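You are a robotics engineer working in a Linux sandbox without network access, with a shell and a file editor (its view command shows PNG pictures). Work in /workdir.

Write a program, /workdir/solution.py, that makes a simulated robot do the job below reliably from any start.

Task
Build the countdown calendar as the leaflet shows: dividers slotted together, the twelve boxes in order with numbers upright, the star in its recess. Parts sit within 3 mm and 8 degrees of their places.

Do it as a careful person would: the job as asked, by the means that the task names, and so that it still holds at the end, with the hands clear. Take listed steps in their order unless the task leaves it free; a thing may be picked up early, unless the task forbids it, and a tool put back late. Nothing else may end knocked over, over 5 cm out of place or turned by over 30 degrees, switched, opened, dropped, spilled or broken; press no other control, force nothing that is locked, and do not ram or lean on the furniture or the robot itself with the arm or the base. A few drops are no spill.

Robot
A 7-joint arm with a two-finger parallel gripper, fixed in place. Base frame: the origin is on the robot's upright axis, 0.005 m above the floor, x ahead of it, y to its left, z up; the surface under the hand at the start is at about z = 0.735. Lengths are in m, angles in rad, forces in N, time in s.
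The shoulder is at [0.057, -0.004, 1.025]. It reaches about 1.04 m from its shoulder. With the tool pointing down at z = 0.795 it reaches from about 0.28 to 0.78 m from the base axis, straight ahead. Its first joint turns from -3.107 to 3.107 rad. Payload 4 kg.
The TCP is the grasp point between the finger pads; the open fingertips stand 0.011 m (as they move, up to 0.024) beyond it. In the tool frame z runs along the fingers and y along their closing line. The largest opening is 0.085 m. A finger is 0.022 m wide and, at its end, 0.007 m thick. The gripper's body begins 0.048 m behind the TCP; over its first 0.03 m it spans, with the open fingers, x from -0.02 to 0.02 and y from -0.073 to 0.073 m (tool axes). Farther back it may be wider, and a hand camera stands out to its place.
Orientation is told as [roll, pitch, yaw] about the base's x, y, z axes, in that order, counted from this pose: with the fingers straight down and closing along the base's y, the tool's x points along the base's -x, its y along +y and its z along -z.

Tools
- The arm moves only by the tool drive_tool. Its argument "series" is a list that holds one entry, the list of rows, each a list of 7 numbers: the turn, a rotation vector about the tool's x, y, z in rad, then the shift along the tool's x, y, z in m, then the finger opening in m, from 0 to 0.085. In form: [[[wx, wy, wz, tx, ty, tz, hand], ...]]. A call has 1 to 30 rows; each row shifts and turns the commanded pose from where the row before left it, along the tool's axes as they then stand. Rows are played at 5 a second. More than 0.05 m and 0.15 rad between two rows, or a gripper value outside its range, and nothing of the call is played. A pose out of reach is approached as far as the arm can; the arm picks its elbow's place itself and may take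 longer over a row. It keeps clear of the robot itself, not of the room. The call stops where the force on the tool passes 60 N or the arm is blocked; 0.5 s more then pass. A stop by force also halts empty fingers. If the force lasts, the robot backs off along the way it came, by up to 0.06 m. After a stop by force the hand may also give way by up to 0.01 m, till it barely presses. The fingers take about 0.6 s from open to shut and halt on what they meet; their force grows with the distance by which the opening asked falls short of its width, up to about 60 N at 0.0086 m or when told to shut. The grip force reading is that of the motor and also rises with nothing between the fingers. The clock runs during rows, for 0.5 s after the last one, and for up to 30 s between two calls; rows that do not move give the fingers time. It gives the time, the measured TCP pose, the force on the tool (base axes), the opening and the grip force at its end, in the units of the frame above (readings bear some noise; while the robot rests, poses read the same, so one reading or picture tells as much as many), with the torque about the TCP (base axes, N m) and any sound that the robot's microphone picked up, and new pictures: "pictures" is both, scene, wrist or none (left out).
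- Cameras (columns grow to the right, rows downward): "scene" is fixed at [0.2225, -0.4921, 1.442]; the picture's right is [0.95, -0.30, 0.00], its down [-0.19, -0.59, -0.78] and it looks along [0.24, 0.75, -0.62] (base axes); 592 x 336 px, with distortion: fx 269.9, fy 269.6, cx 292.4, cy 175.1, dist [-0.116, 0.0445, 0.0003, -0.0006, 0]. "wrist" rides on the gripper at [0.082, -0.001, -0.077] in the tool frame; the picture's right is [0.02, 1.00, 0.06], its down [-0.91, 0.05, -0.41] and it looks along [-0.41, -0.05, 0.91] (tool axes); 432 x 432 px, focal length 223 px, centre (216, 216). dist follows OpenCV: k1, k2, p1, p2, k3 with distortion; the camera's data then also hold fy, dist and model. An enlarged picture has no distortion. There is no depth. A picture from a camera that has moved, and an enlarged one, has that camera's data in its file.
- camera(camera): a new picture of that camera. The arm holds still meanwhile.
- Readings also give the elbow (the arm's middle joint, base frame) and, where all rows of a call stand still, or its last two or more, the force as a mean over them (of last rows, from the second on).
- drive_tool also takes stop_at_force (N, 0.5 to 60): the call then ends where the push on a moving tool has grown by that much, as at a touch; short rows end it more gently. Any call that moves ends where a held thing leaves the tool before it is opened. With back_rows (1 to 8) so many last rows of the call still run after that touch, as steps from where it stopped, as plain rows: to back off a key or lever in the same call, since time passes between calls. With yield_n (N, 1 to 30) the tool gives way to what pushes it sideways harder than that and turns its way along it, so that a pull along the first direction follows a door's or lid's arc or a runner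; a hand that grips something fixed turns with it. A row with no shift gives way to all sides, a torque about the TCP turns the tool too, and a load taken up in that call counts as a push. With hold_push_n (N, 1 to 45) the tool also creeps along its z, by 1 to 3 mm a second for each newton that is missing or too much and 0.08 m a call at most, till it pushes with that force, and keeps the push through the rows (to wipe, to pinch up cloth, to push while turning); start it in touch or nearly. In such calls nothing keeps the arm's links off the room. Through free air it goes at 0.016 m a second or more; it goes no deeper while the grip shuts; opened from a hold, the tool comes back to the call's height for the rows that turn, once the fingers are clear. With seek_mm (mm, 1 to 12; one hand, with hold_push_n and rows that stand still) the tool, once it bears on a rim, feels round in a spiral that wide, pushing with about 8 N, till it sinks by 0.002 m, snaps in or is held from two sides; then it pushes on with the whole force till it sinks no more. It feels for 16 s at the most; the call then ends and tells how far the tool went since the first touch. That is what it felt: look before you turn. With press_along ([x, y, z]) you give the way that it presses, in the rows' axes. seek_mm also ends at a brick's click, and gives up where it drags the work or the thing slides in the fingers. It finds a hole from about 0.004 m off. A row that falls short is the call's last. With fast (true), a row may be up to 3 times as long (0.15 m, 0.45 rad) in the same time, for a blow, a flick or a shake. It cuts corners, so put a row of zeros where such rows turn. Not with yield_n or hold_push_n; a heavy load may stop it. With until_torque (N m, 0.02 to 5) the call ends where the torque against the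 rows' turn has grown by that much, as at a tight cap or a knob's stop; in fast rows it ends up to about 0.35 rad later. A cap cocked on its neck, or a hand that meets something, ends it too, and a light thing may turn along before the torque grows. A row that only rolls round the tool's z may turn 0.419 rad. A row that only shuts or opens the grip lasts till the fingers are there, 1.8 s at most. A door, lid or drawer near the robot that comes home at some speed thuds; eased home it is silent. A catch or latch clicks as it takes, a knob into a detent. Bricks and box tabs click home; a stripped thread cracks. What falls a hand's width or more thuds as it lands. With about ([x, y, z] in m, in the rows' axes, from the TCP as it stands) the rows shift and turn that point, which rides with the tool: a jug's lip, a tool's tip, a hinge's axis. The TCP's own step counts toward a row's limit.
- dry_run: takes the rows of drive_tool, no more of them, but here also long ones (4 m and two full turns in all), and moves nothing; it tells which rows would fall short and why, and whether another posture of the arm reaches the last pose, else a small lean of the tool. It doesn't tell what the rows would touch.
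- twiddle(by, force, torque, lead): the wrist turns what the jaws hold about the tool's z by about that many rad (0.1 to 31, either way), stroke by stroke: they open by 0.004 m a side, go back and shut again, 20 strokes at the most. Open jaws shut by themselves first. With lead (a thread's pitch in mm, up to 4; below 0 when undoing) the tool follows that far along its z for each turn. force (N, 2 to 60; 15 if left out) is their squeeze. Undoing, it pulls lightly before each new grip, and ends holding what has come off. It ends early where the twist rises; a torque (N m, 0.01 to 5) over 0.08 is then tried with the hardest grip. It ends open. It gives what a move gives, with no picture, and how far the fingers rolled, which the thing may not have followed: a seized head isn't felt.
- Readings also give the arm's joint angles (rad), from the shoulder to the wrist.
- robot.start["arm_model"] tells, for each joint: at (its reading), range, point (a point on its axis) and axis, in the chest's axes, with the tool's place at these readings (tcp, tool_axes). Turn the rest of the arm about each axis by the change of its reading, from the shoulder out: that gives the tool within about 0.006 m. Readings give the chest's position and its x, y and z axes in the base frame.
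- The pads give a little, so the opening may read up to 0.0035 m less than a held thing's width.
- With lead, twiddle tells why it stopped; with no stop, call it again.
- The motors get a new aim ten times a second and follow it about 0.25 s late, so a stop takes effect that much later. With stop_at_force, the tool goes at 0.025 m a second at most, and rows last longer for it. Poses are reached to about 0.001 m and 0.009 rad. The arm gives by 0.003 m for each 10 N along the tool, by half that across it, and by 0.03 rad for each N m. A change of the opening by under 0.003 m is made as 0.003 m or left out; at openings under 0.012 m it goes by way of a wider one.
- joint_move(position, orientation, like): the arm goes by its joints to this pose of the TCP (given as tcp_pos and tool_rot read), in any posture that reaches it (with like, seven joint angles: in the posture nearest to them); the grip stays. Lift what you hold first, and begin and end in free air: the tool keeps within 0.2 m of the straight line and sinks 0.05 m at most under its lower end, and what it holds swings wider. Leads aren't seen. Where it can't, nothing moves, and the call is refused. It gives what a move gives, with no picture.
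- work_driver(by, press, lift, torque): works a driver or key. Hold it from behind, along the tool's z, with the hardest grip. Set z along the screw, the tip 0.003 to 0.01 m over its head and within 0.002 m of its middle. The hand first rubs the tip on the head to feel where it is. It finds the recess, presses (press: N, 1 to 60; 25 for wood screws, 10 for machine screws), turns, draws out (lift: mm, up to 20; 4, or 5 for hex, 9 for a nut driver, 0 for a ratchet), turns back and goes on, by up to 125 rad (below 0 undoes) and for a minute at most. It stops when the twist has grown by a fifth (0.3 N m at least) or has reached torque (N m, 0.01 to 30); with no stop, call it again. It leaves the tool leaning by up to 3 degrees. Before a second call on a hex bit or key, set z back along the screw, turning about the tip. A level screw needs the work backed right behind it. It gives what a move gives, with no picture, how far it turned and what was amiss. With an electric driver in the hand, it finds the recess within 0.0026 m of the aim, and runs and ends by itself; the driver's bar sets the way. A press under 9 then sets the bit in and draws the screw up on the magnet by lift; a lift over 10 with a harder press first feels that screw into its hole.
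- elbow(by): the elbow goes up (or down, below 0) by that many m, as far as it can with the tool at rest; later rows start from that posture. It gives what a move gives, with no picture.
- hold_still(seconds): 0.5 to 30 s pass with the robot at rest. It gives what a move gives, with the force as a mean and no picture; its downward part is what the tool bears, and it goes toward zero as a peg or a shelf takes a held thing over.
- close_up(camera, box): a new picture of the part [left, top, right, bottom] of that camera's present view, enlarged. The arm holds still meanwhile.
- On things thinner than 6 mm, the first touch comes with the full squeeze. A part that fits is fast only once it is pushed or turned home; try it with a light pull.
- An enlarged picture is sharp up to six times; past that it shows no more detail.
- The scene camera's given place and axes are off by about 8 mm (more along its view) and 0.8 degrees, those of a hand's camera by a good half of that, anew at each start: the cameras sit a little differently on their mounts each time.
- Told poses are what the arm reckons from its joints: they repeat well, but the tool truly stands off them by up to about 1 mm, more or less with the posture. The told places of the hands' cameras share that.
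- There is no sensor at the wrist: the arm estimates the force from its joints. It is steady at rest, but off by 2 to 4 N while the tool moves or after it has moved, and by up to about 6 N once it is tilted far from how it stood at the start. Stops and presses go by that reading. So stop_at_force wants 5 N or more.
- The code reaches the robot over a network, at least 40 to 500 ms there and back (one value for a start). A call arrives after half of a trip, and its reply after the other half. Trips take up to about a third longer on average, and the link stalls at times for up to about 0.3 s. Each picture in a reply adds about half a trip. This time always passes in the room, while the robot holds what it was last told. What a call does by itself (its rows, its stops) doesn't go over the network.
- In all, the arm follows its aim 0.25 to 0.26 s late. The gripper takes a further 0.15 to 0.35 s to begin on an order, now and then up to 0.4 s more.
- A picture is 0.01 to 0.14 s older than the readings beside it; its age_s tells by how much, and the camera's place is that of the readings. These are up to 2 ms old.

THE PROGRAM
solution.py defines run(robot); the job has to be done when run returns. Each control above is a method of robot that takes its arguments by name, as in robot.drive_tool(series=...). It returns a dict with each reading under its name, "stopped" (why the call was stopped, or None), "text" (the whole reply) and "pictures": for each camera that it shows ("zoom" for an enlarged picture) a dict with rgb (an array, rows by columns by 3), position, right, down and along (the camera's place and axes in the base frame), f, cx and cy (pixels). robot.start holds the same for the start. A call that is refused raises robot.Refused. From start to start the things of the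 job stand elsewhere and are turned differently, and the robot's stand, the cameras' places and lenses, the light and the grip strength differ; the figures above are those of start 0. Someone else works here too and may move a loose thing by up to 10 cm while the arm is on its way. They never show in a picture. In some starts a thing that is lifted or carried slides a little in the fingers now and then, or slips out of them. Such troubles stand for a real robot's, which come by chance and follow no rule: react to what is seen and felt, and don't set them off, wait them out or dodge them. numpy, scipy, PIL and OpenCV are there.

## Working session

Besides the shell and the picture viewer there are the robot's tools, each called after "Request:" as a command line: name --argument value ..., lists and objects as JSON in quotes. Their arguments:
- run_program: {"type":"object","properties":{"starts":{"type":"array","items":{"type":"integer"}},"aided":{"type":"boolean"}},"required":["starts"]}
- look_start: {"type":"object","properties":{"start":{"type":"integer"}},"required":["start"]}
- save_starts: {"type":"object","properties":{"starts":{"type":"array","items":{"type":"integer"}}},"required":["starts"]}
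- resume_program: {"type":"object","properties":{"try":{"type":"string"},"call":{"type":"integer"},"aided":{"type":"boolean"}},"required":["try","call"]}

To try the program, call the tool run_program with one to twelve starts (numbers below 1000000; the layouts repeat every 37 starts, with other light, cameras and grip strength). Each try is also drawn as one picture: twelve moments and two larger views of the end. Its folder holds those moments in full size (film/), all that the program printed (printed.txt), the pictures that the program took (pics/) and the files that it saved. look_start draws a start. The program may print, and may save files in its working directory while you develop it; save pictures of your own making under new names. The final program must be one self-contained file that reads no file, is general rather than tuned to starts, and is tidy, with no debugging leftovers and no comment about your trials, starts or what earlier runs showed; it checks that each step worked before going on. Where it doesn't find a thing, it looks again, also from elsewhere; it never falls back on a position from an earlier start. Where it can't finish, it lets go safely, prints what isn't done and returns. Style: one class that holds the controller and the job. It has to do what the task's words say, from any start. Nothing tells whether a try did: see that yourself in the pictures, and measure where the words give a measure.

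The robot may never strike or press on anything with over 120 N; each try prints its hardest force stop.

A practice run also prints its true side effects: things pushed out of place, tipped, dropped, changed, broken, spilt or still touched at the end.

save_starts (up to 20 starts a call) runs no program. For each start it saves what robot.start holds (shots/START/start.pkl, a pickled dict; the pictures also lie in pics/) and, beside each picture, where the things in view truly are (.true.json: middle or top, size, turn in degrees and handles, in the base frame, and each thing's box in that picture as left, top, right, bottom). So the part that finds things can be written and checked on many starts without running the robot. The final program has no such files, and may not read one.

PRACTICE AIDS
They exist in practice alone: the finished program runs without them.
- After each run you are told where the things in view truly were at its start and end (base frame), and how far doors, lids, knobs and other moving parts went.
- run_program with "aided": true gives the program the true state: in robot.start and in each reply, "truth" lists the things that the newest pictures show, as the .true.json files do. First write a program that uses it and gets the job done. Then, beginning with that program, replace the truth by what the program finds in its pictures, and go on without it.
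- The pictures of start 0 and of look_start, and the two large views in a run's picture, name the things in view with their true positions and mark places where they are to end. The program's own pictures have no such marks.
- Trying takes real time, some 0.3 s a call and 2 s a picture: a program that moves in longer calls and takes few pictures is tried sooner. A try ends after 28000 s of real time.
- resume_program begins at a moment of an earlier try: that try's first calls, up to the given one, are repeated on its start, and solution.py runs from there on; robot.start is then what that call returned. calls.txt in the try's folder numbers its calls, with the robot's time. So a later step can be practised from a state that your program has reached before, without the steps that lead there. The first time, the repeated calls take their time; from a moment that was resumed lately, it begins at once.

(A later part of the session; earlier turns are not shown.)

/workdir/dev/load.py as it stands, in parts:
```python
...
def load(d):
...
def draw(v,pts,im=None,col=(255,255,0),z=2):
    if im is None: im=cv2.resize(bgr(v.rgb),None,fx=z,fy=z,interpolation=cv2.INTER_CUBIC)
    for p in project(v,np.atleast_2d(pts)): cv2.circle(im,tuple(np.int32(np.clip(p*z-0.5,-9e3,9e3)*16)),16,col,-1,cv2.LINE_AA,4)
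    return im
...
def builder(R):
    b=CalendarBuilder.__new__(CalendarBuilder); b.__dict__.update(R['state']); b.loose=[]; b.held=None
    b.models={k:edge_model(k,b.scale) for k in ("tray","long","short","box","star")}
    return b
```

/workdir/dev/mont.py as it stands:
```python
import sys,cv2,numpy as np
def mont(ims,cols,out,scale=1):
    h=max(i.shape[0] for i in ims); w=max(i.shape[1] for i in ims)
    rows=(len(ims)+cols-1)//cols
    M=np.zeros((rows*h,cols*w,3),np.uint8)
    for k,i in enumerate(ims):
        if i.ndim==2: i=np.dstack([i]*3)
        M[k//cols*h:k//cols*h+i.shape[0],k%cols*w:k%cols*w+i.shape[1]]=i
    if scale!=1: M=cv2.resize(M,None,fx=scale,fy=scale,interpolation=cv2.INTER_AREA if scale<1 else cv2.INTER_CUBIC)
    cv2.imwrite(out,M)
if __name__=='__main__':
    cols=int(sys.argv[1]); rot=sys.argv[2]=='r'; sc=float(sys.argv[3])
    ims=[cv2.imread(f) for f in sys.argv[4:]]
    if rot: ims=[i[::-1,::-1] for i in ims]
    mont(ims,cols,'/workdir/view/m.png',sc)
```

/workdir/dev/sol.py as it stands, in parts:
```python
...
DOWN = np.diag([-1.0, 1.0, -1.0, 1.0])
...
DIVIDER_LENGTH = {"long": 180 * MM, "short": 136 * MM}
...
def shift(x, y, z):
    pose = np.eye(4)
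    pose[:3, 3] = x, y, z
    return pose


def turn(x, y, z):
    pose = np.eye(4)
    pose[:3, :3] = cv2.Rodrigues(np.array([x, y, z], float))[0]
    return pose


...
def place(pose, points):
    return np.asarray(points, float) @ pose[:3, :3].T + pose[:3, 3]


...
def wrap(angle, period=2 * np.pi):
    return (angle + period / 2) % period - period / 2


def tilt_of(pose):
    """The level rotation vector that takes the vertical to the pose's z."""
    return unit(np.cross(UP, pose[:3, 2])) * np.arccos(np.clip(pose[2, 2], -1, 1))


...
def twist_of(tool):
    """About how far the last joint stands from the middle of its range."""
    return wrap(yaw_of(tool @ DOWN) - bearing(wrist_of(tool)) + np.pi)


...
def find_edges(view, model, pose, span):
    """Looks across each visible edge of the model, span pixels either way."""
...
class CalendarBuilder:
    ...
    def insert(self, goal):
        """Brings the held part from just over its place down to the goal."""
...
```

View /workdir/view/m.png

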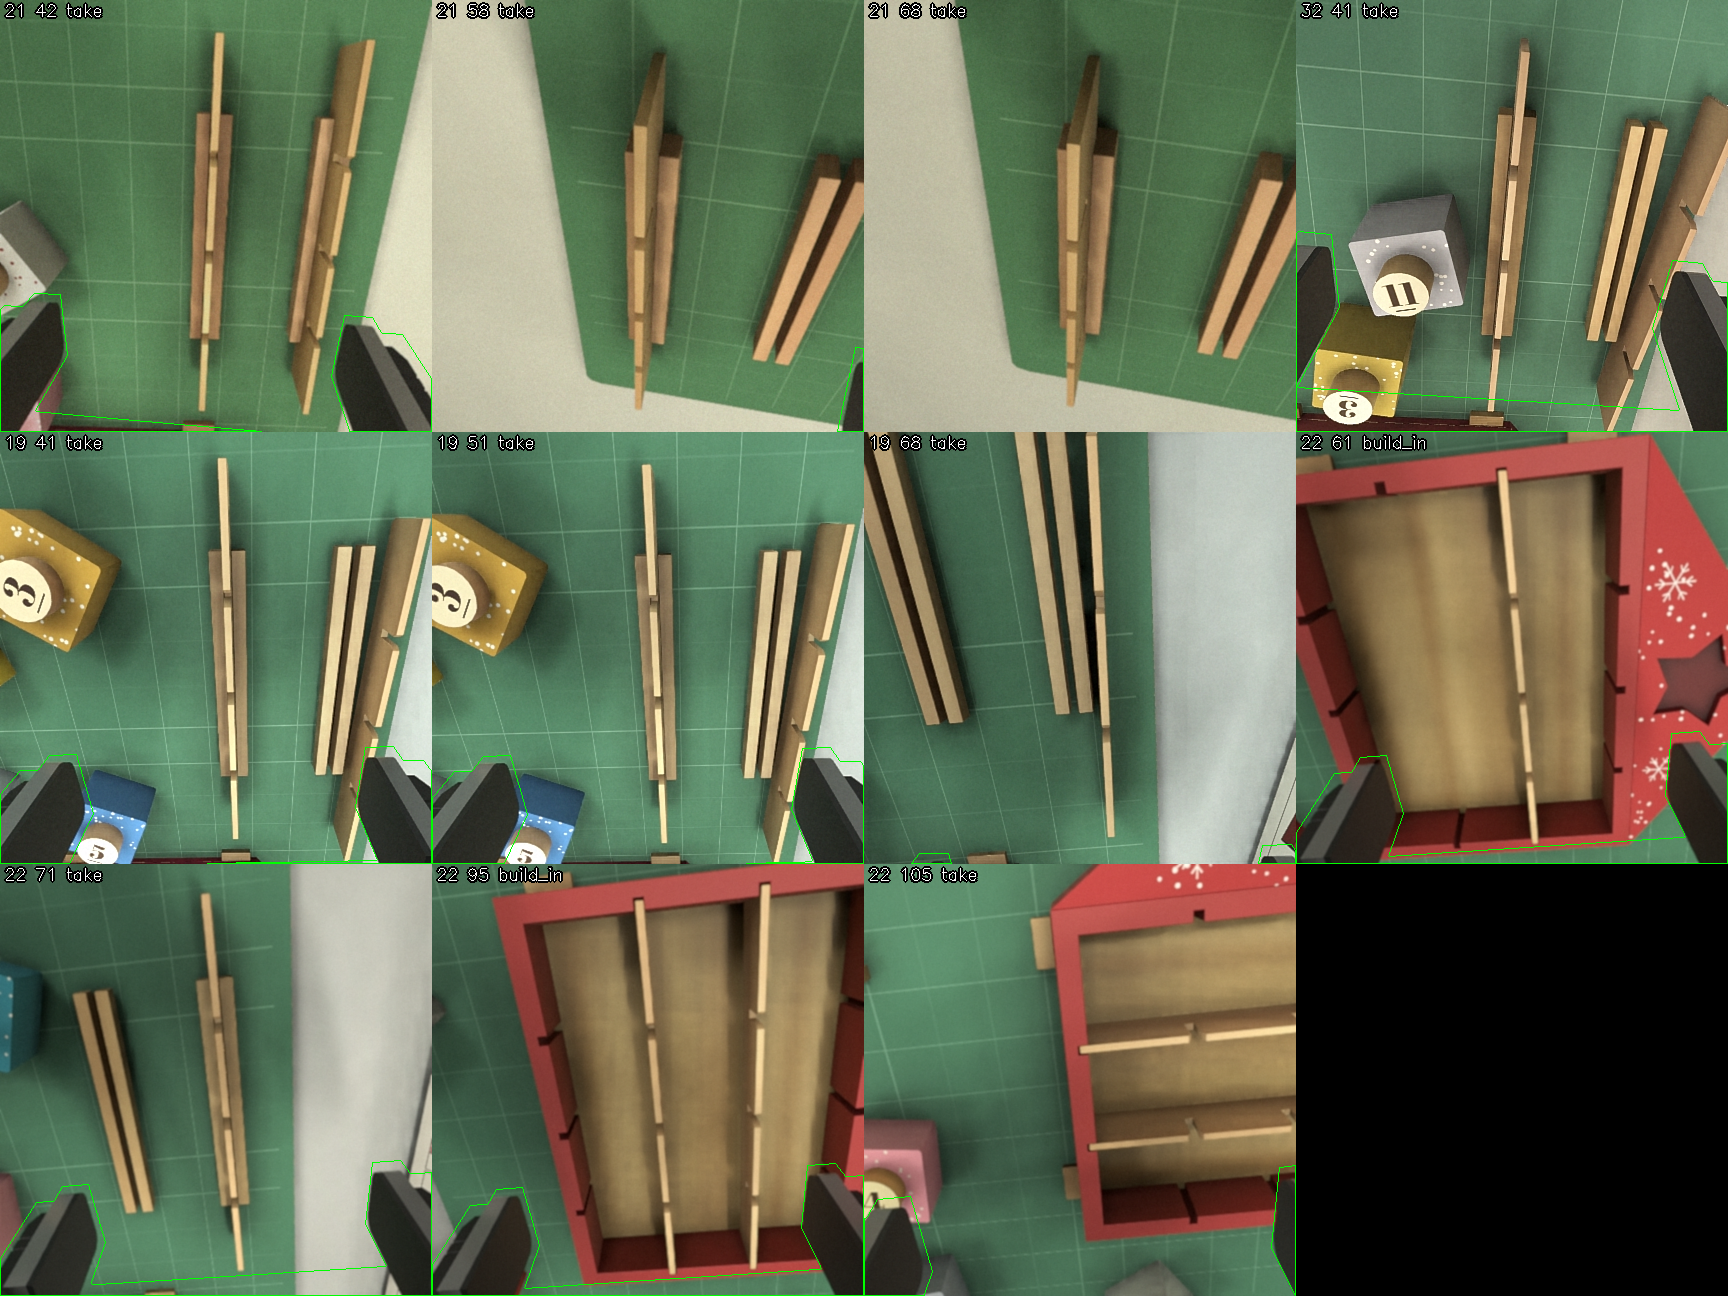

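```bash
cd /workdir && cat > /tmp/a.py <<'E'
import sys; sys.path.insert(0,'/workdir/dev')
from load import *
def toolof(q): return shift(*q["tcp_pos"]) @ turn(*Rotation.from_euler("xyz", q["tool_rot"]).as_rotvec()) @ DOWN
R,vs=load('runs/013_start19')
for i,(n,k,q) in enumerate(R['rec']):
    if 'tcp_pos' in q and n=='drive_tool' and (i<45 or 62<i<96):
        T=toolof(q); print(i+1,len(k['series'][0]),np.array(q['joint angles']).round(2),round(twist_of(T),2),round(wrap(q['joint angles'][6]-twist_of(T)),2),tilt_of(T@DOWN).round(2)[:2], np.array(q['elbow']).round(2))
import glob
for d in sorted(glob.glob('runs/01[23]_*')):
    if not os.path.isdir(d): continue
    R=pickle.load(open(d+'/rec.pkl','rb'))
    e=[(wrap(q['joint angles'][6]-twist_of(toolof(q))),*q['joint angles']) for n,k,q in R['rec'] if n=='drive_tool']
    e=np.array(e); print(d,len(e),e.min(0).round(2),e.max(0).round(2))
E
python3 /tmp/a.py
```

```text
1 11 [ 0.8   0.78  0.3   0.84 -0.22  1.55  1.71] 1.6 0.11 [0.01 0.  ] [0.27 0.21 1.32]
3 6 [ 0.76  0.87  0.16  0.87 -0.13  1.41  2.22] 2.15 0.07 [-0.  0.] [0.3  0.22 1.29]
5 10 [1.21 0.92 0.48 0.92 0.07 1.43 1.42] 1.29 0.12 [-0.33 -0.31] [0.18 0.31 1.28]
7 13 [ 0.42  0.98  0.16  0.89 -0.58  1.53  1.74] 1.6 0.15 [0.36 0.34] [0.38 0.14 1.26]
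9 15 [ 1.06  0.78  0.62  1.17 -0.44  1.33  0.28] -0.0 0.29 [0. 0.] [0.21 0.26 1.32]
11 15 [ 1.48  1.13  1.03  0.86 -0.39  1.51 -1.24] -1.6 0.35 [-0.36 -0.35] [0.1  0.38 1.2 ]
13 12 [ 1.13  1.    0.97  0.87 -0.76  1.57 -1.69] -2.05 0.36 [-0.  0.] [0.22 0.32 1.25]
15 26 [ 1.42  0.98  0.36  0.44 -0.3   1.73  1.09] 1.01 0.08 [ 0.01 -0.  ] [0.12 0.35 1.26]
18 6 [ 1.27  0.66  0.42  1.09 -0.26  1.43  1.46] 1.29 0.17 [0. 0.] [0.14 0.25 1.35]
21 6 [ 0.95  0.57  0.44  1.26 -0.24  1.36  1.82] 1.63 0.18 [ 0. -0.] [0.2  0.18 1.38]
24 6 [ 0.56  0.66  0.45  1.1  -0.27  1.43  2.15] 1.97 0.18 [0. 0.] [0.28 0.13 1.36]
27 6 [ 0.14  0.98  0.42  0.45 -0.35  1.75  2.32] 2.22 0.1 [-0.  0.] [0.41 0.04 1.26]
30 5 [ 0.29  1.01  0.39  0.46 -0.37  1.36  2.17] 2.08 0.09 [ 0.07 -0.33] [0.4  0.1  1.25]
32 5 [ 0.52  0.99  0.36  0.46 -0.32  1.51  1.94] 1.86 0.08 [ 0.09 -0.19] [0.37 0.17 1.25]
34 6 [ 0.78  0.99  0.39  0.44 -0.33  1.58  1.7 ] 1.61 0.09 [ 0.1  -0.13] [0.32 0.24 1.25]
36 6 [ 1.05  1.    0.41  0.44 -0.36  1.52  1.45] 1.36 0.09 [ 0.17 -0.12] [0.24 0.31 1.25]
38 5 [ 1.26  1.04  0.38  0.42 -0.36  1.37  1.22] 1.14 0.08 [ 0.31 -0.12] [0.18 0.35 1.24]
40 6 [ 1.17  1.12  0.4   0.64 -0.36  1.42  1.34] 1.21 0.13 [-0.  0.] [0.21 0.35 1.2 ]
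42 2 [ 1.17  1.12  0.4   0.64 -0.36  1.42  1.34] 1.21 0.13 [-0.  0.] [0.21 0.35 1.2 ]
43 2 [ 1.16  1.1   0.39  0.58 -0.35  1.49  1.32] 1.21 0.12 [-0.  0.] [0.21 0.34 1.21]
44 6 [ 1.24  0.65  0.42  1.12 -0.25  1.42  1.5 ] 1.33 0.17 [-0.  0.] [0.15 0.24 1.36]
64 3 [ 0.9   0.93  0.36  1.16 -0.35  1.11  1.75] 1.54 0.21 [0.02 0.01] [0.27 0.26 1.28]
65 2 [ 0.92  0.9   0.39  1.13 -0.35  1.17  1.75] 1.54 0.22 [0.02 0.01] [0.27 0.26 1.28]
67 7 [ 0.98  1.23  0.36  0.39 -0.35  1.51  1.38] 1.3 0.08 [ 0.03 -0.02] [0.29 0.33 1.16]
69 2 [ 0.98  1.23  0.36  0.39 -0.35  1.51  1.38] 1.31 0.08 [ 0.03 -0.02] [0.29 0.33 1.16]
70 2 [ 0.96  1.24  0.36  0.27 -0.35  1.61  1.36] 1.31 0.05 [ 0.03 -0.02] [0.29 0.32 1.16]
71 6 [ 1.02  0.76  0.4   0.91 -0.27  1.52  1.63] 1.48 0.15 [0. 0.] [0.22 0.25 1.33]
73 4 [ 1.06  1.    0.4   0.43 -0.35  1.61  1.44] 1.35 0.09 [ 0.11 -0.07] [0.24 0.31 1.25]
75 4 [ 0.9   1.    0.37  0.46 -0.34  1.41  1.59] 1.5 0.09 [ 0.21 -0.2 ] [0.29 0.28 1.25]
77 6 [ 0.97  1.24  0.34  0.36 -0.34  1.53  1.39] 1.32 0.07 [ 0.03 -0.01] [0.29 0.33 1.16]
79 2 [ 0.97  1.24  0.34  0.36 -0.34  1.53  1.39] 1.32 0.07 [ 0.03 -0.01] [0.29 0.33 1.16]
80 2 [ 0.96  1.24  0.34  0.25 -0.33  1.63  1.37] 1.32 0.05 [ 0.03 -0.01] [0.29 0.32 1.16]
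81 6 [ 1.02  0.76  0.4   0.91 -0.27  1.52  1.63] 1.48 0.15 [-0. -0.] [0.22 0.25 1.33]
83 4 [ 1.05  1.    0.39  0.41 -0.35  1.63  1.44] 1.36 0.08 [ 0.11 -0.07] [0.24 0.31 1.25]
85 4 [ 0.89  1.01  0.37  0.45 -0.34  1.42  1.59] 1.51 0.09 [ 0.21 -0.2 ] [0.29 0.27 1.25]
87 30 [ 0.99  1.24  0.67  0.36 -0.78  1.57 -2.39] -2.5 0.12 [0.14 0.08] [0.29 0.33 1.16]
88 30 [ 1.08  1.33  1.43  0.41 -1.51  1.7  -3.07] 3.01 0.2 [0.14 0.08] [0.26 0.36 1.12]
89 30 [ 1.09  1.33  1.46  0.42 -1.53  1.71  1.22] 1.01 0.2 [0.14 0.08] [0.26 0.36 1.12]
90 27 [ 0.75  1.39 -1.57  0.37  1.37  1.64  3.06] -2.98 -0.24 [0.14 0.08] [0.37 0.27 1.11]
91 30 [ 0.76  1.36 -1.4   0.33  1.21  1.62 -1.15] -0.94 -0.21 [0.14 0.08] [0.36 0.28 1.12]
92 30 [ 1.09  1.33  1.44  0.43 -1.51  1.7  -3.05] 3.02 0.21 [0.15 0.08] [0.26 0.36 1.12]
93 2 [ 1.09  1.33  1.44  0.43 -1.51  1.7  -3.05] 3.02 0.21 [0.15 0.08] [0.26 0.36 1.12]
94 30 [ 1.06  1.31  1.44  0.34 -1.52  1.74  1.17] 1.01 0.16 [0.14 0.07] [0.27 0.35 1.13]
95 15 [ 0.83  1.24 -0.49  0.28  0.32  1.58  2.93] 3.01 -0.08 [0.14 0.07] [0.33 0.29 1.16]
96 13 [ 0.81  0.78 -0.23  0.86  0.16  1.52  1.36] 1.44 -0.08 [-0. -0.] [0.27 0.21 1.33]
runs/012_start0 81 [-0.42 -0.84  0.43 -0.83  0.44 -0.08  0.47 -2.01] [0.06 0.88 1.05 0.12 2.12 0.77 1.68 1.91]
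runs/012_start23 81 [-0.14  0.32  0.32 -0.36  0.42 -0.52  0.5  -1.85] [0.27 1.94 1.01 0.56 2.16 0.23 1.67 2.22]
runs/012_start5 81 [-0.    0.32  0.34  0.06  0.43 -0.75  0.6  -1.57] [0.71 1.85 1.   1.02 2.09 0.24 1.73 2.45]
runs/013_start0 252 [-0.58 -0.84  0.44 -0.83  0.32 -0.25  0.51 -2.  ] [0.24 0.88 1.33 0.26 2.1  0.77 1.7  1.91]
runs/013_start19 66 [-0.24  0.14  0.57 -1.57  0.24 -1.53  1.05 -3.07] [0.36 1.48 1.39 1.46 1.26 1.37 1.75 3.06]
runs/013_start21 53 [-0.45  0.16  0.91 -1.33  0.22  0.31  1.25 -2.18] [-0.05  1.35  1.42 -0.37  1.    1.21  1.89  2.06]
runs/013_start22 271 [ 0.05  0.24  0.28  0.12  0.25 -1.08  0.69 -1.58] [1.03 1.76 1.39 1.31 2.08 0.14 1.73 2.37]
runs/013_start23 373 [-0.33  0.3   0.18 -0.46  0.42 -0.64  0.5  -1.85] [0.5  1.94 1.23 0.7  2.15 0.4  1.7  2.21]
runs/013_start32 41 [-0.01  0.41  0.62 -0.08  0.24 -0.57  1.24 -1.82] [0.23 1.67 1.27 0.8  1.17 0.24 1.68 2.28]
```

```bash
cd /workdir && grep -v "loose box" runs/013_start23/log.txt | cut -c1-170 | awk -F'[][]' '$2>=88 && $2<=240' | head -120
```

```text
[88] feel 0 0 [0. 0. 2.] [0.1, -0.2, 4.2] [-0.42, 0.07, -0.11]
[89] feel 0 1.1 [-0.8255  0.5944  2.    ] [-1.0, 0.2, 3.8] [-0.38, 0.15, -0.12]
[90] feel 0 -1.1 [ 0.9255 -0.4944  2.    ] [0.5, -1.7, 4.2] [-0.26, -0.03, -0.11]
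[91] feel 1 -1.3 [1.5342 0.2389 2.    ] [1.8, -1.0, 4.8] [-0.47, 0.1, -0.09]
[92] feel 1 1.3 [-0.4534  1.5439  2.    ] [-0.1, 1.1, 3.6] [-0.38, 0.1, -0.12]
[93] feel -1 1.3 [-1.4342 -0.2389  2.    ] [-1.1, 0.3, 3.0] [-0.26, 0.02, -0.11]
[94] feel -1 -1.3 [ 0.5534 -1.4439  2.    ] [0.9, -2.4, 5.5] [-0.54, 0.06, -0.12]
[95] feel 0 -2.2 [ 1.7511 -0.9889  2.    ] [2.1, -1.8, 5.3] [-0.59, 0.07, -0.1]
[96] feel 0 2.2 [-1.4511  1.0889  2.    ] [-1.5, 1.6, 4.1] [-0.43, 0.12, -0.15]
[98] hold 0.9375 30 [ 0.1271 -0.1137  0.3875] [-0.0351 -0.9246  0.1287] [ 1.5127 -0.4442 10.0249]
[99] tray 0.9733 182 [ 0.49 -0.6  -0.   -0.04 -0.01  0.1 ]
[103] feel 0 0 [-0.3667 -0.1221  0.2982] [0.8, 3.2, -0.1] [-0.5, 0.0, -0.2]
[104] sunk [-0.3667 -0.0221  2.22  ] [0.0, 0.7, 5.3]
[105] feel 0 0 [0. 0. 2.] [-0.1, 0.6, 6.0] [-0.46, 0.02, -0.04]
[106] feel 0 1.1 [-0.7266  0.4928  2.    ] [-0.3, 2.0, 5.0] [-0.48, 0.06, -0.05]
[107] feel 0 -1.1 [ 0.9266 -0.4928  2.    ] [1.4, 0.4, 5.6] [-0.29, -0.14, -0.05]
[108] feel 1 -1.3 [ 1.334  -0.0582  2.    ] [2.2, 2.4, 4.8] [-0.36, -0.08, -0.02]
[109] feel 1 1.3 [-0.2562  1.0429  2.    ] [-1.1, 2.8, 5.1] [-0.41, -0.04, -0.09]
[110] feel -1 1.3 [-1.034  -0.2418  2.    ] [-1.4, 1.0, 5.2] [-0.4, -0.11, -0.05]
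[111] feel -1 -1.3 [ 1.0562 -0.7429  1.8   ] [0.0, 0.0, 4.7] [-0.31, -0.29, -0.09]
[112] feel 0 -2.2 [ 2.1532 -0.2856  1.8   ] [1.6, 2.0, 3.9] [-0.34, -0.29, -0.02]
[113] feel 0 2.2 [-1.0532  1.1856  1.9   ] [-1.9, 4.9, 3.8] [-0.51, -0.01, -0.05]
[115] hold 0.9688 31 [ 0.0288 -0.0351  0.4128] [-0.0198 -0.9119  0.0081] [ 1.5415 -0.4794 10.4377]
[116] tray 0.9794 190 [ 0.25 -0.64  0.11 -0.04 -0.02  0.08]
[118] feel 0 0 [ 0.1748 -0.5924  0.3186] [0.3, 1.7, 0.4] [-0.37, 0.05, -0.05]
[119] sunk [0.0748 0.5076 2.0405] [1.1, 2.9, 2.1]
[120] feel 0 0 [0. 0. 2.] [0.8, 3.0, 2.2] [-0.51, 0.17, -0.1]
[121] feel 0 1.1 [-0.4275  0.2914  1.8   ] [-0.7, 2.7, 1.8] [-0.39, 0.22, -0.1]
[122] feel 0 -1.1 [ 1.3275 -0.7914  1.8   ] [1.6, 2.1, 2.2] [-0.44, 0.2, -0.08]
[123] feel 1 -1.3 [ 1.3338 -0.1558  1.7   ] [1.6, 2.1, 2.5] [-0.33, 0.15, -0.12]
[124] feel 1 1.3 [-0.2584  0.5421  1.6   ] [-0.8, 2.6, 1.9] [-0.11, 0.1, -0.14]
[125] feel -1 1.3 [-1.0338 -0.4442  1.5   ] [-2.5, 1.0, 3.0] [-0.22, 0.12, -0.16]
[126] feel -1 -1.3 [ 1.0584 -1.3421  1.5   ] [0.7, -0.5, 3.4] [-0.38, 0.17, -0.18]
[127] feel 0 -2.2 [ 1.8549 -0.6829  1.5   ] [2.3, -0.1, 2.4] [-0.41, 0.12, -0.13]
[128] feel 0 2.2 [-1.1549  1.1829  1.5   ] [-1.6, 3.7, 2.6] [-0.36, 0.13, -0.2]
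[129] TROUBLE it doesn't go in [-39.34  -1.53  55.48   2.01   2.57 -89.6 ]
[131] hold 1 33 [0.1464 0.0262 0.3141] [-0.0051 -0.6629 -0.0303] [ 1.6878 -0.4532 10.7518]
[143] found box 7 0.9827 [ -61.56 -114.4     7.74    0.      0.    133.73]
[143] found box 1 0.976 [  24.06 -131.92    9.83    0.05    0.17 -101.47]
[143] found box 8 0.9742 [-140.      3.76    7.74    0.      0.    -17.3 ]
[143] found box 9 0.9509 [  86.08 -132.02   12.11    1.25   -0.27   19.24]
[143] found box 4 0.9301 [186.22 -83.81  15.73  -0.94  -0.55  89.79]
[143] found short 0 0.8856 [ -0.8  -67.46  29.02   0.     0.    -0.29]
[143] found long 0 0.7878 [  0.78 -21.22  -1.34   0.31   0.05   0.22]
[143] found long 0 0.7813 [ 1.75 21.53 -1.32 -0.05  0.07  0.11]
[143] grasp 0.1704 1.259 [ 0.   -0.    9.31  0.    0.    0.  ] 0
[145] look short ('short', 0, np.float64(0.81), array([ 0.6 , -0.45,  0.  ,  0.  ,  0.  ,  0.  ]))
[145] grasp 0.1706 1.26 [-0.    0.    9.31  0.    0.   -0.  ] 0
[148] gripped -0.2022 29.3 [-1.2, 1.0, 0.2] [-0.23 -0.18  0.05 -0.11 -0.23 -0.04]
[151] hold 0.875 28 [ 0.0975 -0.5429  0.0403] [-0.1111 -0.449   0.3246] [ 0.3644 -0.5429  9.3015]
[152] tray 0.9613 174 [ 0.51 -0.05 -0.03 -0.03 -0.01  0.02]
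[158] feel 0 0 [ 0.3332  0.0479 -0.2368] [-1.7, 1.1, 1.5] [-0.17, -0.23, 0.01]
[159] sunk [-0.2668 -0.2521  0.285 ] [0.8, 2.6, -0.8]
[163] look short ('short', 0, np.float64(0.82), array([-0.43, -0.02, -0.05, -0.  ,  0.06, -0.09]))
[163] ===== short 0
[163] grasp 0.203 -1.413 [ -0.     0.     9.31   0.     0.   180.  ] 0
[165] look short ('short', 0, np.float64(0.81), array([-0.32,  0.32,  0.  ,  0.  ,  0.  ,  0.14]))
[165] grasp 0.2024 -1.412 [  0.     0.     9.31   0.     0.   180.  ] 0
[168] gripped -0.2022 29.4 [-0.6, 1.5, -0.7] [-0.74  0.08 -0.05  0.17 -0.   -0.08]
[171] hold 0.8485 28 [1.7468 0.1173 0.6154] [ 0.0068 -1.501   0.2103] [2.4821 0.1173 9.969 ]
[172] tray 0.9831 174 [ 0.05  0.96 -0.21 -0.04  0.01 -0.04]
[174] feel 0 0 [0.3266 0.0611 0.3616] [1.1, 2.3, -0.2] [-0.32, -0.1, -0.08]
[175] STOP stopped in row 8: the force on the tool changed by as much as was asked; the commanded pos [0.7, 3.1, -0.3] 0.0027
[175] sunk [0.5266 0.3611 9.7834] [0.7, 3.1, -0.3]
[176] feel 0 0 [0.1 0.2 2. ] [0.7, 3.0, 2.2] [-0.53, -0.06, -0.05]
[177] feel 0 1.1 [ 1.0273 -0.0918  2.    ] [2.0, 2.2, 4.1] [-0.73, 0.02, 0.0]
[178] feel 0 -1.1 [-0.5273  0.8918  1.9   ] [-0.2, 3.5, 4.1] [-0.7, 0.01, -0.02]
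[179] feel 1 -1.3 [-0.5338  0.2564  1.9   ] [-1.2, 2.8, 4.2] [-0.56, -0.07, -0.04]
[180] feel 1 1.3 [ 0.9579 -0.4423  2.    ] [2.1, 1.5, 2.7] [-0.47, -0.14, 0.02]
[181] feel -1 1.3 [1.8338 0.9436 2.    ] [1.8, 3.4, 3.5] [-0.68, -0.07, 0.02]
[182] feel -1 -1.3 [0.0421 1.2423 2.    ] [-0.2, 4.3, 2.7] [-0.57, -0.08, -0.03]
[183] feel 0 -2.2 [-1.0545  0.9835  2.    ] [-2.3, 2.5, 3.9] [-0.58, -0.07, -0.03]
[184] feel 0 2.2 [ 1.8545 -0.5835  2.    ] [1.8, -0.1, 3.7] [-0.54, -0.21, 0.0]
[186] hold 0.9697 32 [-0.0816 -0.147   0.5389] [-0.0421 -1.1634 -0.0048] [ 2.4005 -0.0298 10.5079]
[187] tray 0.9781 179 [-0.84  0.11 -0.1  -0.04  0.02 -0.06]
[189] feel 0 0 [ 0.3485  0.9588 -0.1228] [0.5, 5.6, -0.3] [-0.45, -0.43, -0.02]
[190] STOP stopped in row 8: the force on the tool changed by as much as was asked; the commanded pos [-0.9, 3.6, 1.7] 0.0027
[190] sunk [ 0.3485 -0.1412  8.0991] [-0.9, 3.6, 1.7]
[191] feel 0 0 [0.1 0.  2. ] [-1.7, 2.1, 6.1] [-0.56, -0.34, -0.06]
[192] feel 0 1.1 [ 0.9267 -0.4927  2.    ] [-0.8, 1.5, 4.3] [-0.41, -0.49, -0.04]
[193] feel 0 -1.1 [-0.7267  0.5927  2.    ] [-1.5, 3.6, 4.6] [-0.47, -0.34, -0.06]
[194] feel 1 -1.3 [-1.234  -0.0419  2.1   ] [-2.8, 2.4, 5.7] [-0.57, -0.41, -0.11]
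[195] feel 1 1.3 [ 0.8563 -0.6429  2.    ] [-0.6, 0.1, 5.8] [-0.46, -0.44, -0.03]
[196] feel -1 1.3 [1.634  0.5419 2.    ] [0.0, 2.6, 4.7] [-0.36, -0.46, -0.06]
[197] feel -1 -1.3 [-0.3563  1.4429  2.    ] [-2.1, 3.2, 4.5] [-0.27, -0.35, -0.16]
[198] feel 0 -2.2 [-1.3533  0.8854  1.9   ] [-3.1, 2.3, 5.6] [-0.33, -0.22, -0.13]
[199] feel 0 2.2 [ 1.6533 -0.8854  1.9   ] [0.4, -0.8, 6.0] [-0.19, -0.51, -0.1]
[201] hold 1 33 [-0.128  -0.1787  0.5096] [-0.0476 -1.121   0.1074] [ 2.2725 -0.2084 11.0175]
[202] tray 0.9784 181 [-0.42 -0.36 -0.22 -0.04  0.02  0.07]
[207] feel 0 0 [ 0.7562  0.0894 -1.781 ] [4.2, 5.7, 1.6] [-0.34, 0.05, 0.04]
[208] STOP stopped in row 8: the force on the tool changed by as much as was asked; the commanded pos [0.5, 3.2, -0.4] 0.0027
[208] sunk [-0.1438 -0.8106  5.8409] [0.5, 3.2, -0.4]
[209] feel 0 0 [0.2 0.3 1.9] [-0.6, 2.5, 2.4] [-0.44, -0.2, 0.03]
[210] feel 0 1.1 [ 1.1274 -0.2916  1.9   ] [0.9, 2.0, 2.1] [-0.45, -0.23, 0.05]
[211] feel 0 -1.1 [-0.6274  0.7916  1.9   ] [-1.0, 3.5, 2.4] [-0.49, -0.13, 0.04]
[212] feel 1 -1.3 [-0.8338 -0.0439  1.7   ] [-2.0, 3.6, 2.9] [-0.6, -0.18, 0.01]
[213] feel 1 1.3 [ 1.0582 -0.6422  1.8   ] [0.5, 2.4, 3.9] [-0.74, -0.22, 0.01]
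[214] feel -1 1.3 [1.8338 0.5439 1.8   ] [-0.1, 5.4, 2.2] [-0.83, -0.34, -0.03]
[215] feel -1 -1.3 [0.0418 1.4422 1.9   ] [-2.8, 6.1, 1.6] [-0.6, -0.42, -0.06]
[216] feel 0 -2.2 [-0.9547  0.9832  1.9   ] [-3.7, 4.5, 2.1] [-0.57, -0.42, -0.05]
[217] feel 0 2.2 [ 2.0547 -0.7832  1.9   ] [-0.2, 2.2, 3.6] [-0.54, -0.47, -0.04]
[218] TROUBLE it doesn't go in [ 41.18  -3.69  55.88   2.78   3.25 -89.63]
[220] hold 1 33 [ 0.3881 -0.0224  0.4537] [-0.0164 -0.9681 -0.0238] [ 2.6606 -0.2309 11.4712]
[222] STOP stopped in row 4: the force on the tool changed by as much as was asked; the commanded pos [-1.0, 2.2, -0.1] 0.0027
[232] found box 8 0.9865 [-139.48    2.63    7.74    0.      0.    -17.25]
[232] found box 7 0.983 [ -61.09 -115.25    7.74    0.      0.    133.82]
[232] found box 1 0.9746 [  24.44 -134.      7.74   -0.     -0.   -101.2 ]
[232] found box 9 0.9565 [  86.78 -132.82   11.53    0.83   -0.34   19.43]
[232] found box 4 0.9313 [186.47 -84.6   16.16  -1.28  -0.19  89.36]
[232] found short 0 0.8014 [ -0.99 -67.13  29.02   0.     0.    -0.25]
[232] found long 0 0.6677 [ 1.05 20.65 -1.44 -0.33  0.07  0.02]
[232] found long 0 0.6858 [  0.24 -22.21  -1.45   0.31   0.02   0.04]
[232] grasp 0.1616 1.258 [ 0.    0.    9.31  0.    0.   -0.  ] 0
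[234] look short ('short', 0, np.float64(0.81), array([ 0.75, -0.52,  0.  ,  0.  ,  0.  ,  0.01]))
[234] grasp 0.1619 1.26 [ 0.   -0.    9.31  0.    0.    0.  ] 0
[237] gripped -0.2022 29.6 [-0.6, 1.6, 1.1] [ 0.12  0.22  0.15  0.11  0.11 -0.  ]
[240] hold 0.9032 28 [ 0.0372 -0.5526  0.0036] [-0.1129 -0.3502  0.3191] [-0.0981 -0.5526  9.1655]
```

```bash
cd /workdir && for k in 0 22 23; do echo "## $k"; grep -E "hold|=====" runs/013_start$k/log.txt | cut -c1-130 | head -22 | grep -v "box"; done; cat > /tmp/a.py <<'E'
import sys; sys.path.insert(0,'/workdir/dev')
from load import *
ims=[]
for k in (23,0,22):
    R,vs=load(f'runs/013_start{k}'); b=builder(R)
    H=[h for h in R['extra']['hold'] if h[1] in DIVIDER_LENGTH]
    H=[H[i] for i in ((0,2,6,7) if k==23 else (0,2))]
    for i,kind,p0,p1 in H:
        v=vs[i]; m=b.models[kind]
        e=find_edges(v,m,v.tool@p0,8)
        im=draw(v,place(v.tool@p0,m.points[e.sought]),z=2)
        for p in e.pixels: cv2.circle(im,tuple(np.int32(p*2-0.5)),1,(0,0,255),-1)
        cv2.putText(im,f"{k} {v.call} {kind}",(204,30),0,0.9,(255,255,255),2); ims.append(im[:,200:660])
mont(ims,4,'/workdir/view/m.png',0.9)
E
python3 /tmp/a.py
```

```text
## 0
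[39] ===== long 0
[47] hold 0.8043 37 [-0.0069  0.2005  0.2929] [ 0.0477 -1.1313 -0.1377] [ 0.2411  0.2005 10.2922]
[55] ===== long 0
[63] hold 0.8125 39 [ 0.3351  0.3482 -0.0749] [ 0.0614 -0.2824 -0.1948] [ 0.2049  0.3482 10.1255]
[71] ===== short 0
[79] hold 1 47 [-0.3071  0.1281 -0.0144] [ 0.0395 -0.0955 -0.2044] [23.8058  0.1281  9.6861]
[91] hold 0.8824 30 [-0.5573  0.2039 -0.0427] [ 0.0741 -0.0865 -0.2235] [-0.1133  0.2039  9.5157]
[102] ===== short 0
[110] hold 0.7941 27 [-0.3936  0.1587 -0.1532] [ 0.0522  0.1478 -0.1847] [0.0388 0.1587 9.8474]
[118] ===== short 0
[126] hold 0.9143 32 [-0.3433  0.0469 -0.2322] [ 0.0533  0.1886 -0.0907] [-0.1331  0.0469  9.7678]
[142] hold 0.7742 72 [-0.527   0.3294  0.2101] [ 0.6462 -0.0882  0.4877] [-0.6451  0.3294 15.1372]
[158] hold 0.7934 96 [-0.6172  0.2163  0.272 ] [ 0.1622 -0.277   0.0847] [-0.8079  0.2163 15.2991]
[174] hold 0.7204 67 [-0.1716  0.353   0.0137] [-0.3401 -0.3092 -0.0467] [-0.5035  0.353  14.3419]
[190] hold 0.8495 79 [-0.7833  0.2122  0.3221] [ 0.1606  0.1219 -0.0262] [-0.2221  0.2122 15.1481]
[208] hold 0.843 102 [-0.3566  0.2077  0.1224] [-0.2969 -0.216   0.0202] [-0.3517  0.2077 15.3499]
## 22
[39] ===== long 0
[47] hold 0.6667 30 [ 0.2114 -0.5543  0.2584] [-0.1073 -0.9765  0.2437] [ 0.101  -0.5543 10.1622]
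[69] ===== long 0
[87] hold 0.5319 25 [ 0.0191 -0.0804  0.2872] [-0.0196 -0.8605 -0.0734] [ 0.5067 -0.0804 10.5895]
[103] ===== short 0
[121] hold 0.8485 28 [-0.103  -0.6352 -0.1758] [-0.1102  0.1082  0.2875] [-0.105  -0.6352  9.9283]
[129] ===== short 0
[137] hold 0.7714 27 [ 0.2239 -0.6423 -0.0392] [-0.1118 -0.1649  0.2856] [ 0.5963 -0.6423 10.2661]
[147] ===== short 0
[155] hold 0.8235 28 [-0.0716 -0.6732 -0.1608] [-0.1216  0.0863  0.3282] [-0.0613 -0.6732  9.6434]
[178] hold 0.7766 73 [ 0.2216 -0.6369  0.0534] [-0.8842  0.0808  0.7747] [ 0.6008 -0.6369 16.1209]
[194] hold 0.9492 112 [ 0.1633 -0.7305  0.0009] [ 0.2098 -0.0461  0.0557] [ 0.2718 -0.7305 14.9727]
[210] hold 0.8913 82 [ 0.0814 -0.7537 -0.1533] [-0.1136 -0.201  -0.0385] [-0.071  -0.7537 14.5185]
[226] hold 0.9438 84 [ 0.0561 -0.7361 -0.0521] [ 0.1634 -0.0215  0.4348] [ 0.5687 -0.7361 15.0208]
[242] hold 0.8901 81 [ 0.5435 -0.7888 -0.0524] [-0.3538  0.0187 -0.2853] [ 0.824  -0.7888 15.3189]
[258] hold 0.913 105 [-0.0519 -0.7764  0.1349] [ 0.0432 -0.0974  0.236 ] [ 0.0776 -0.7764 15.307 ]
## 23
[39] ===== long 0
[47] hold 0.913 42 [ 0.4568 -0.4499  0.3804] [-0.1035 -1.3839  0.1249] [ 0.0864 -0.4499  9.734 ]
[56] ===== long 0
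[64] hold 0.7826 36 [ 0.2216 -0.7487  0.054 ] [-0.1546 -0.8761  0.4295] [ 0.2837 -0.7487  9.2319]
[75] ===== short 0
[83] hold 0.9032 28 [ 1.3604 -0.3306  0.3837] [-0.0775 -1.2846  0.248 ] [ 1.3856 -0.3306  9.6375]
[98] hold 0.9375 30 [ 0.1271 -0.1137  0.3875] [-0.0351 -0.9246  0.1287] [ 1.5127 -0.4442 10.0249]
[115] hold 0.9688 31 [ 0.0288 -0.0351  0.4128] [-0.0198 -0.9119  0.0081] [ 1.5415 -0.4794 10.4377]
[131] hold 1 33 [0.1464 0.0262 0.3141] [-0.0051 -0.6629 -0.0303] [ 1.6878 -0.4532 10.7518]
[151] hold 0.875 28 [ 0.0975 -0.5429  0.0403] [-0.1111 -0.449   0.3246] [ 0.3644 -0.5429  9.3015]
[163] ===== short 0
[171] hold 0.8485 28 [1.7468 0.1173 0.6154] [ 0.0068 -1.501   0.2103] [2.4821 0.1173 9.969 ]
[186] hold 0.9697 32 [-0.0816 -0.147   0.5389] [-0.0421 -1.1634 -0.0048] [ 2.4005 -0.0298 10.5079]
[201] hold 1 33 [-0.128  -0.1787  0.5096] [-0.0476 -1.121   0.1074] [ 2.2725 -0.2084 11.0175]
[220] hold 1 33 [ 0.3881 -0.0224  0.4537] [-0.0164 -0.9681 -0.0238] [ 2.6606 -0.2309 11.4712]
[240] hold 0.9032 28 [ 0.0372 -0.5526  0.0036] [-0.1129 -0.3502  0.3191] [-0.0981 -0.5526  9.1655]
[250] ===== short 0
[258] hold 0.875 28 [ 0.3762 -0.5758 -0.098 ] [-0.1115 -0.1978  0.3529] [ 0.52   -0.5758  9.2599]
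[287] hold 0.6344 59 [ 1.6354  0.0343 -0.5646] [-0.1448 -0.5908  0.1918] [ 1.5839  0.0343 14.0804]
[303] hold 0.7957 74 [ 0.1038 -0.4301  0.4203] [-0.2224 -0.1538 -2.4197] [-0.1224 -0.4301 15.2642]
```

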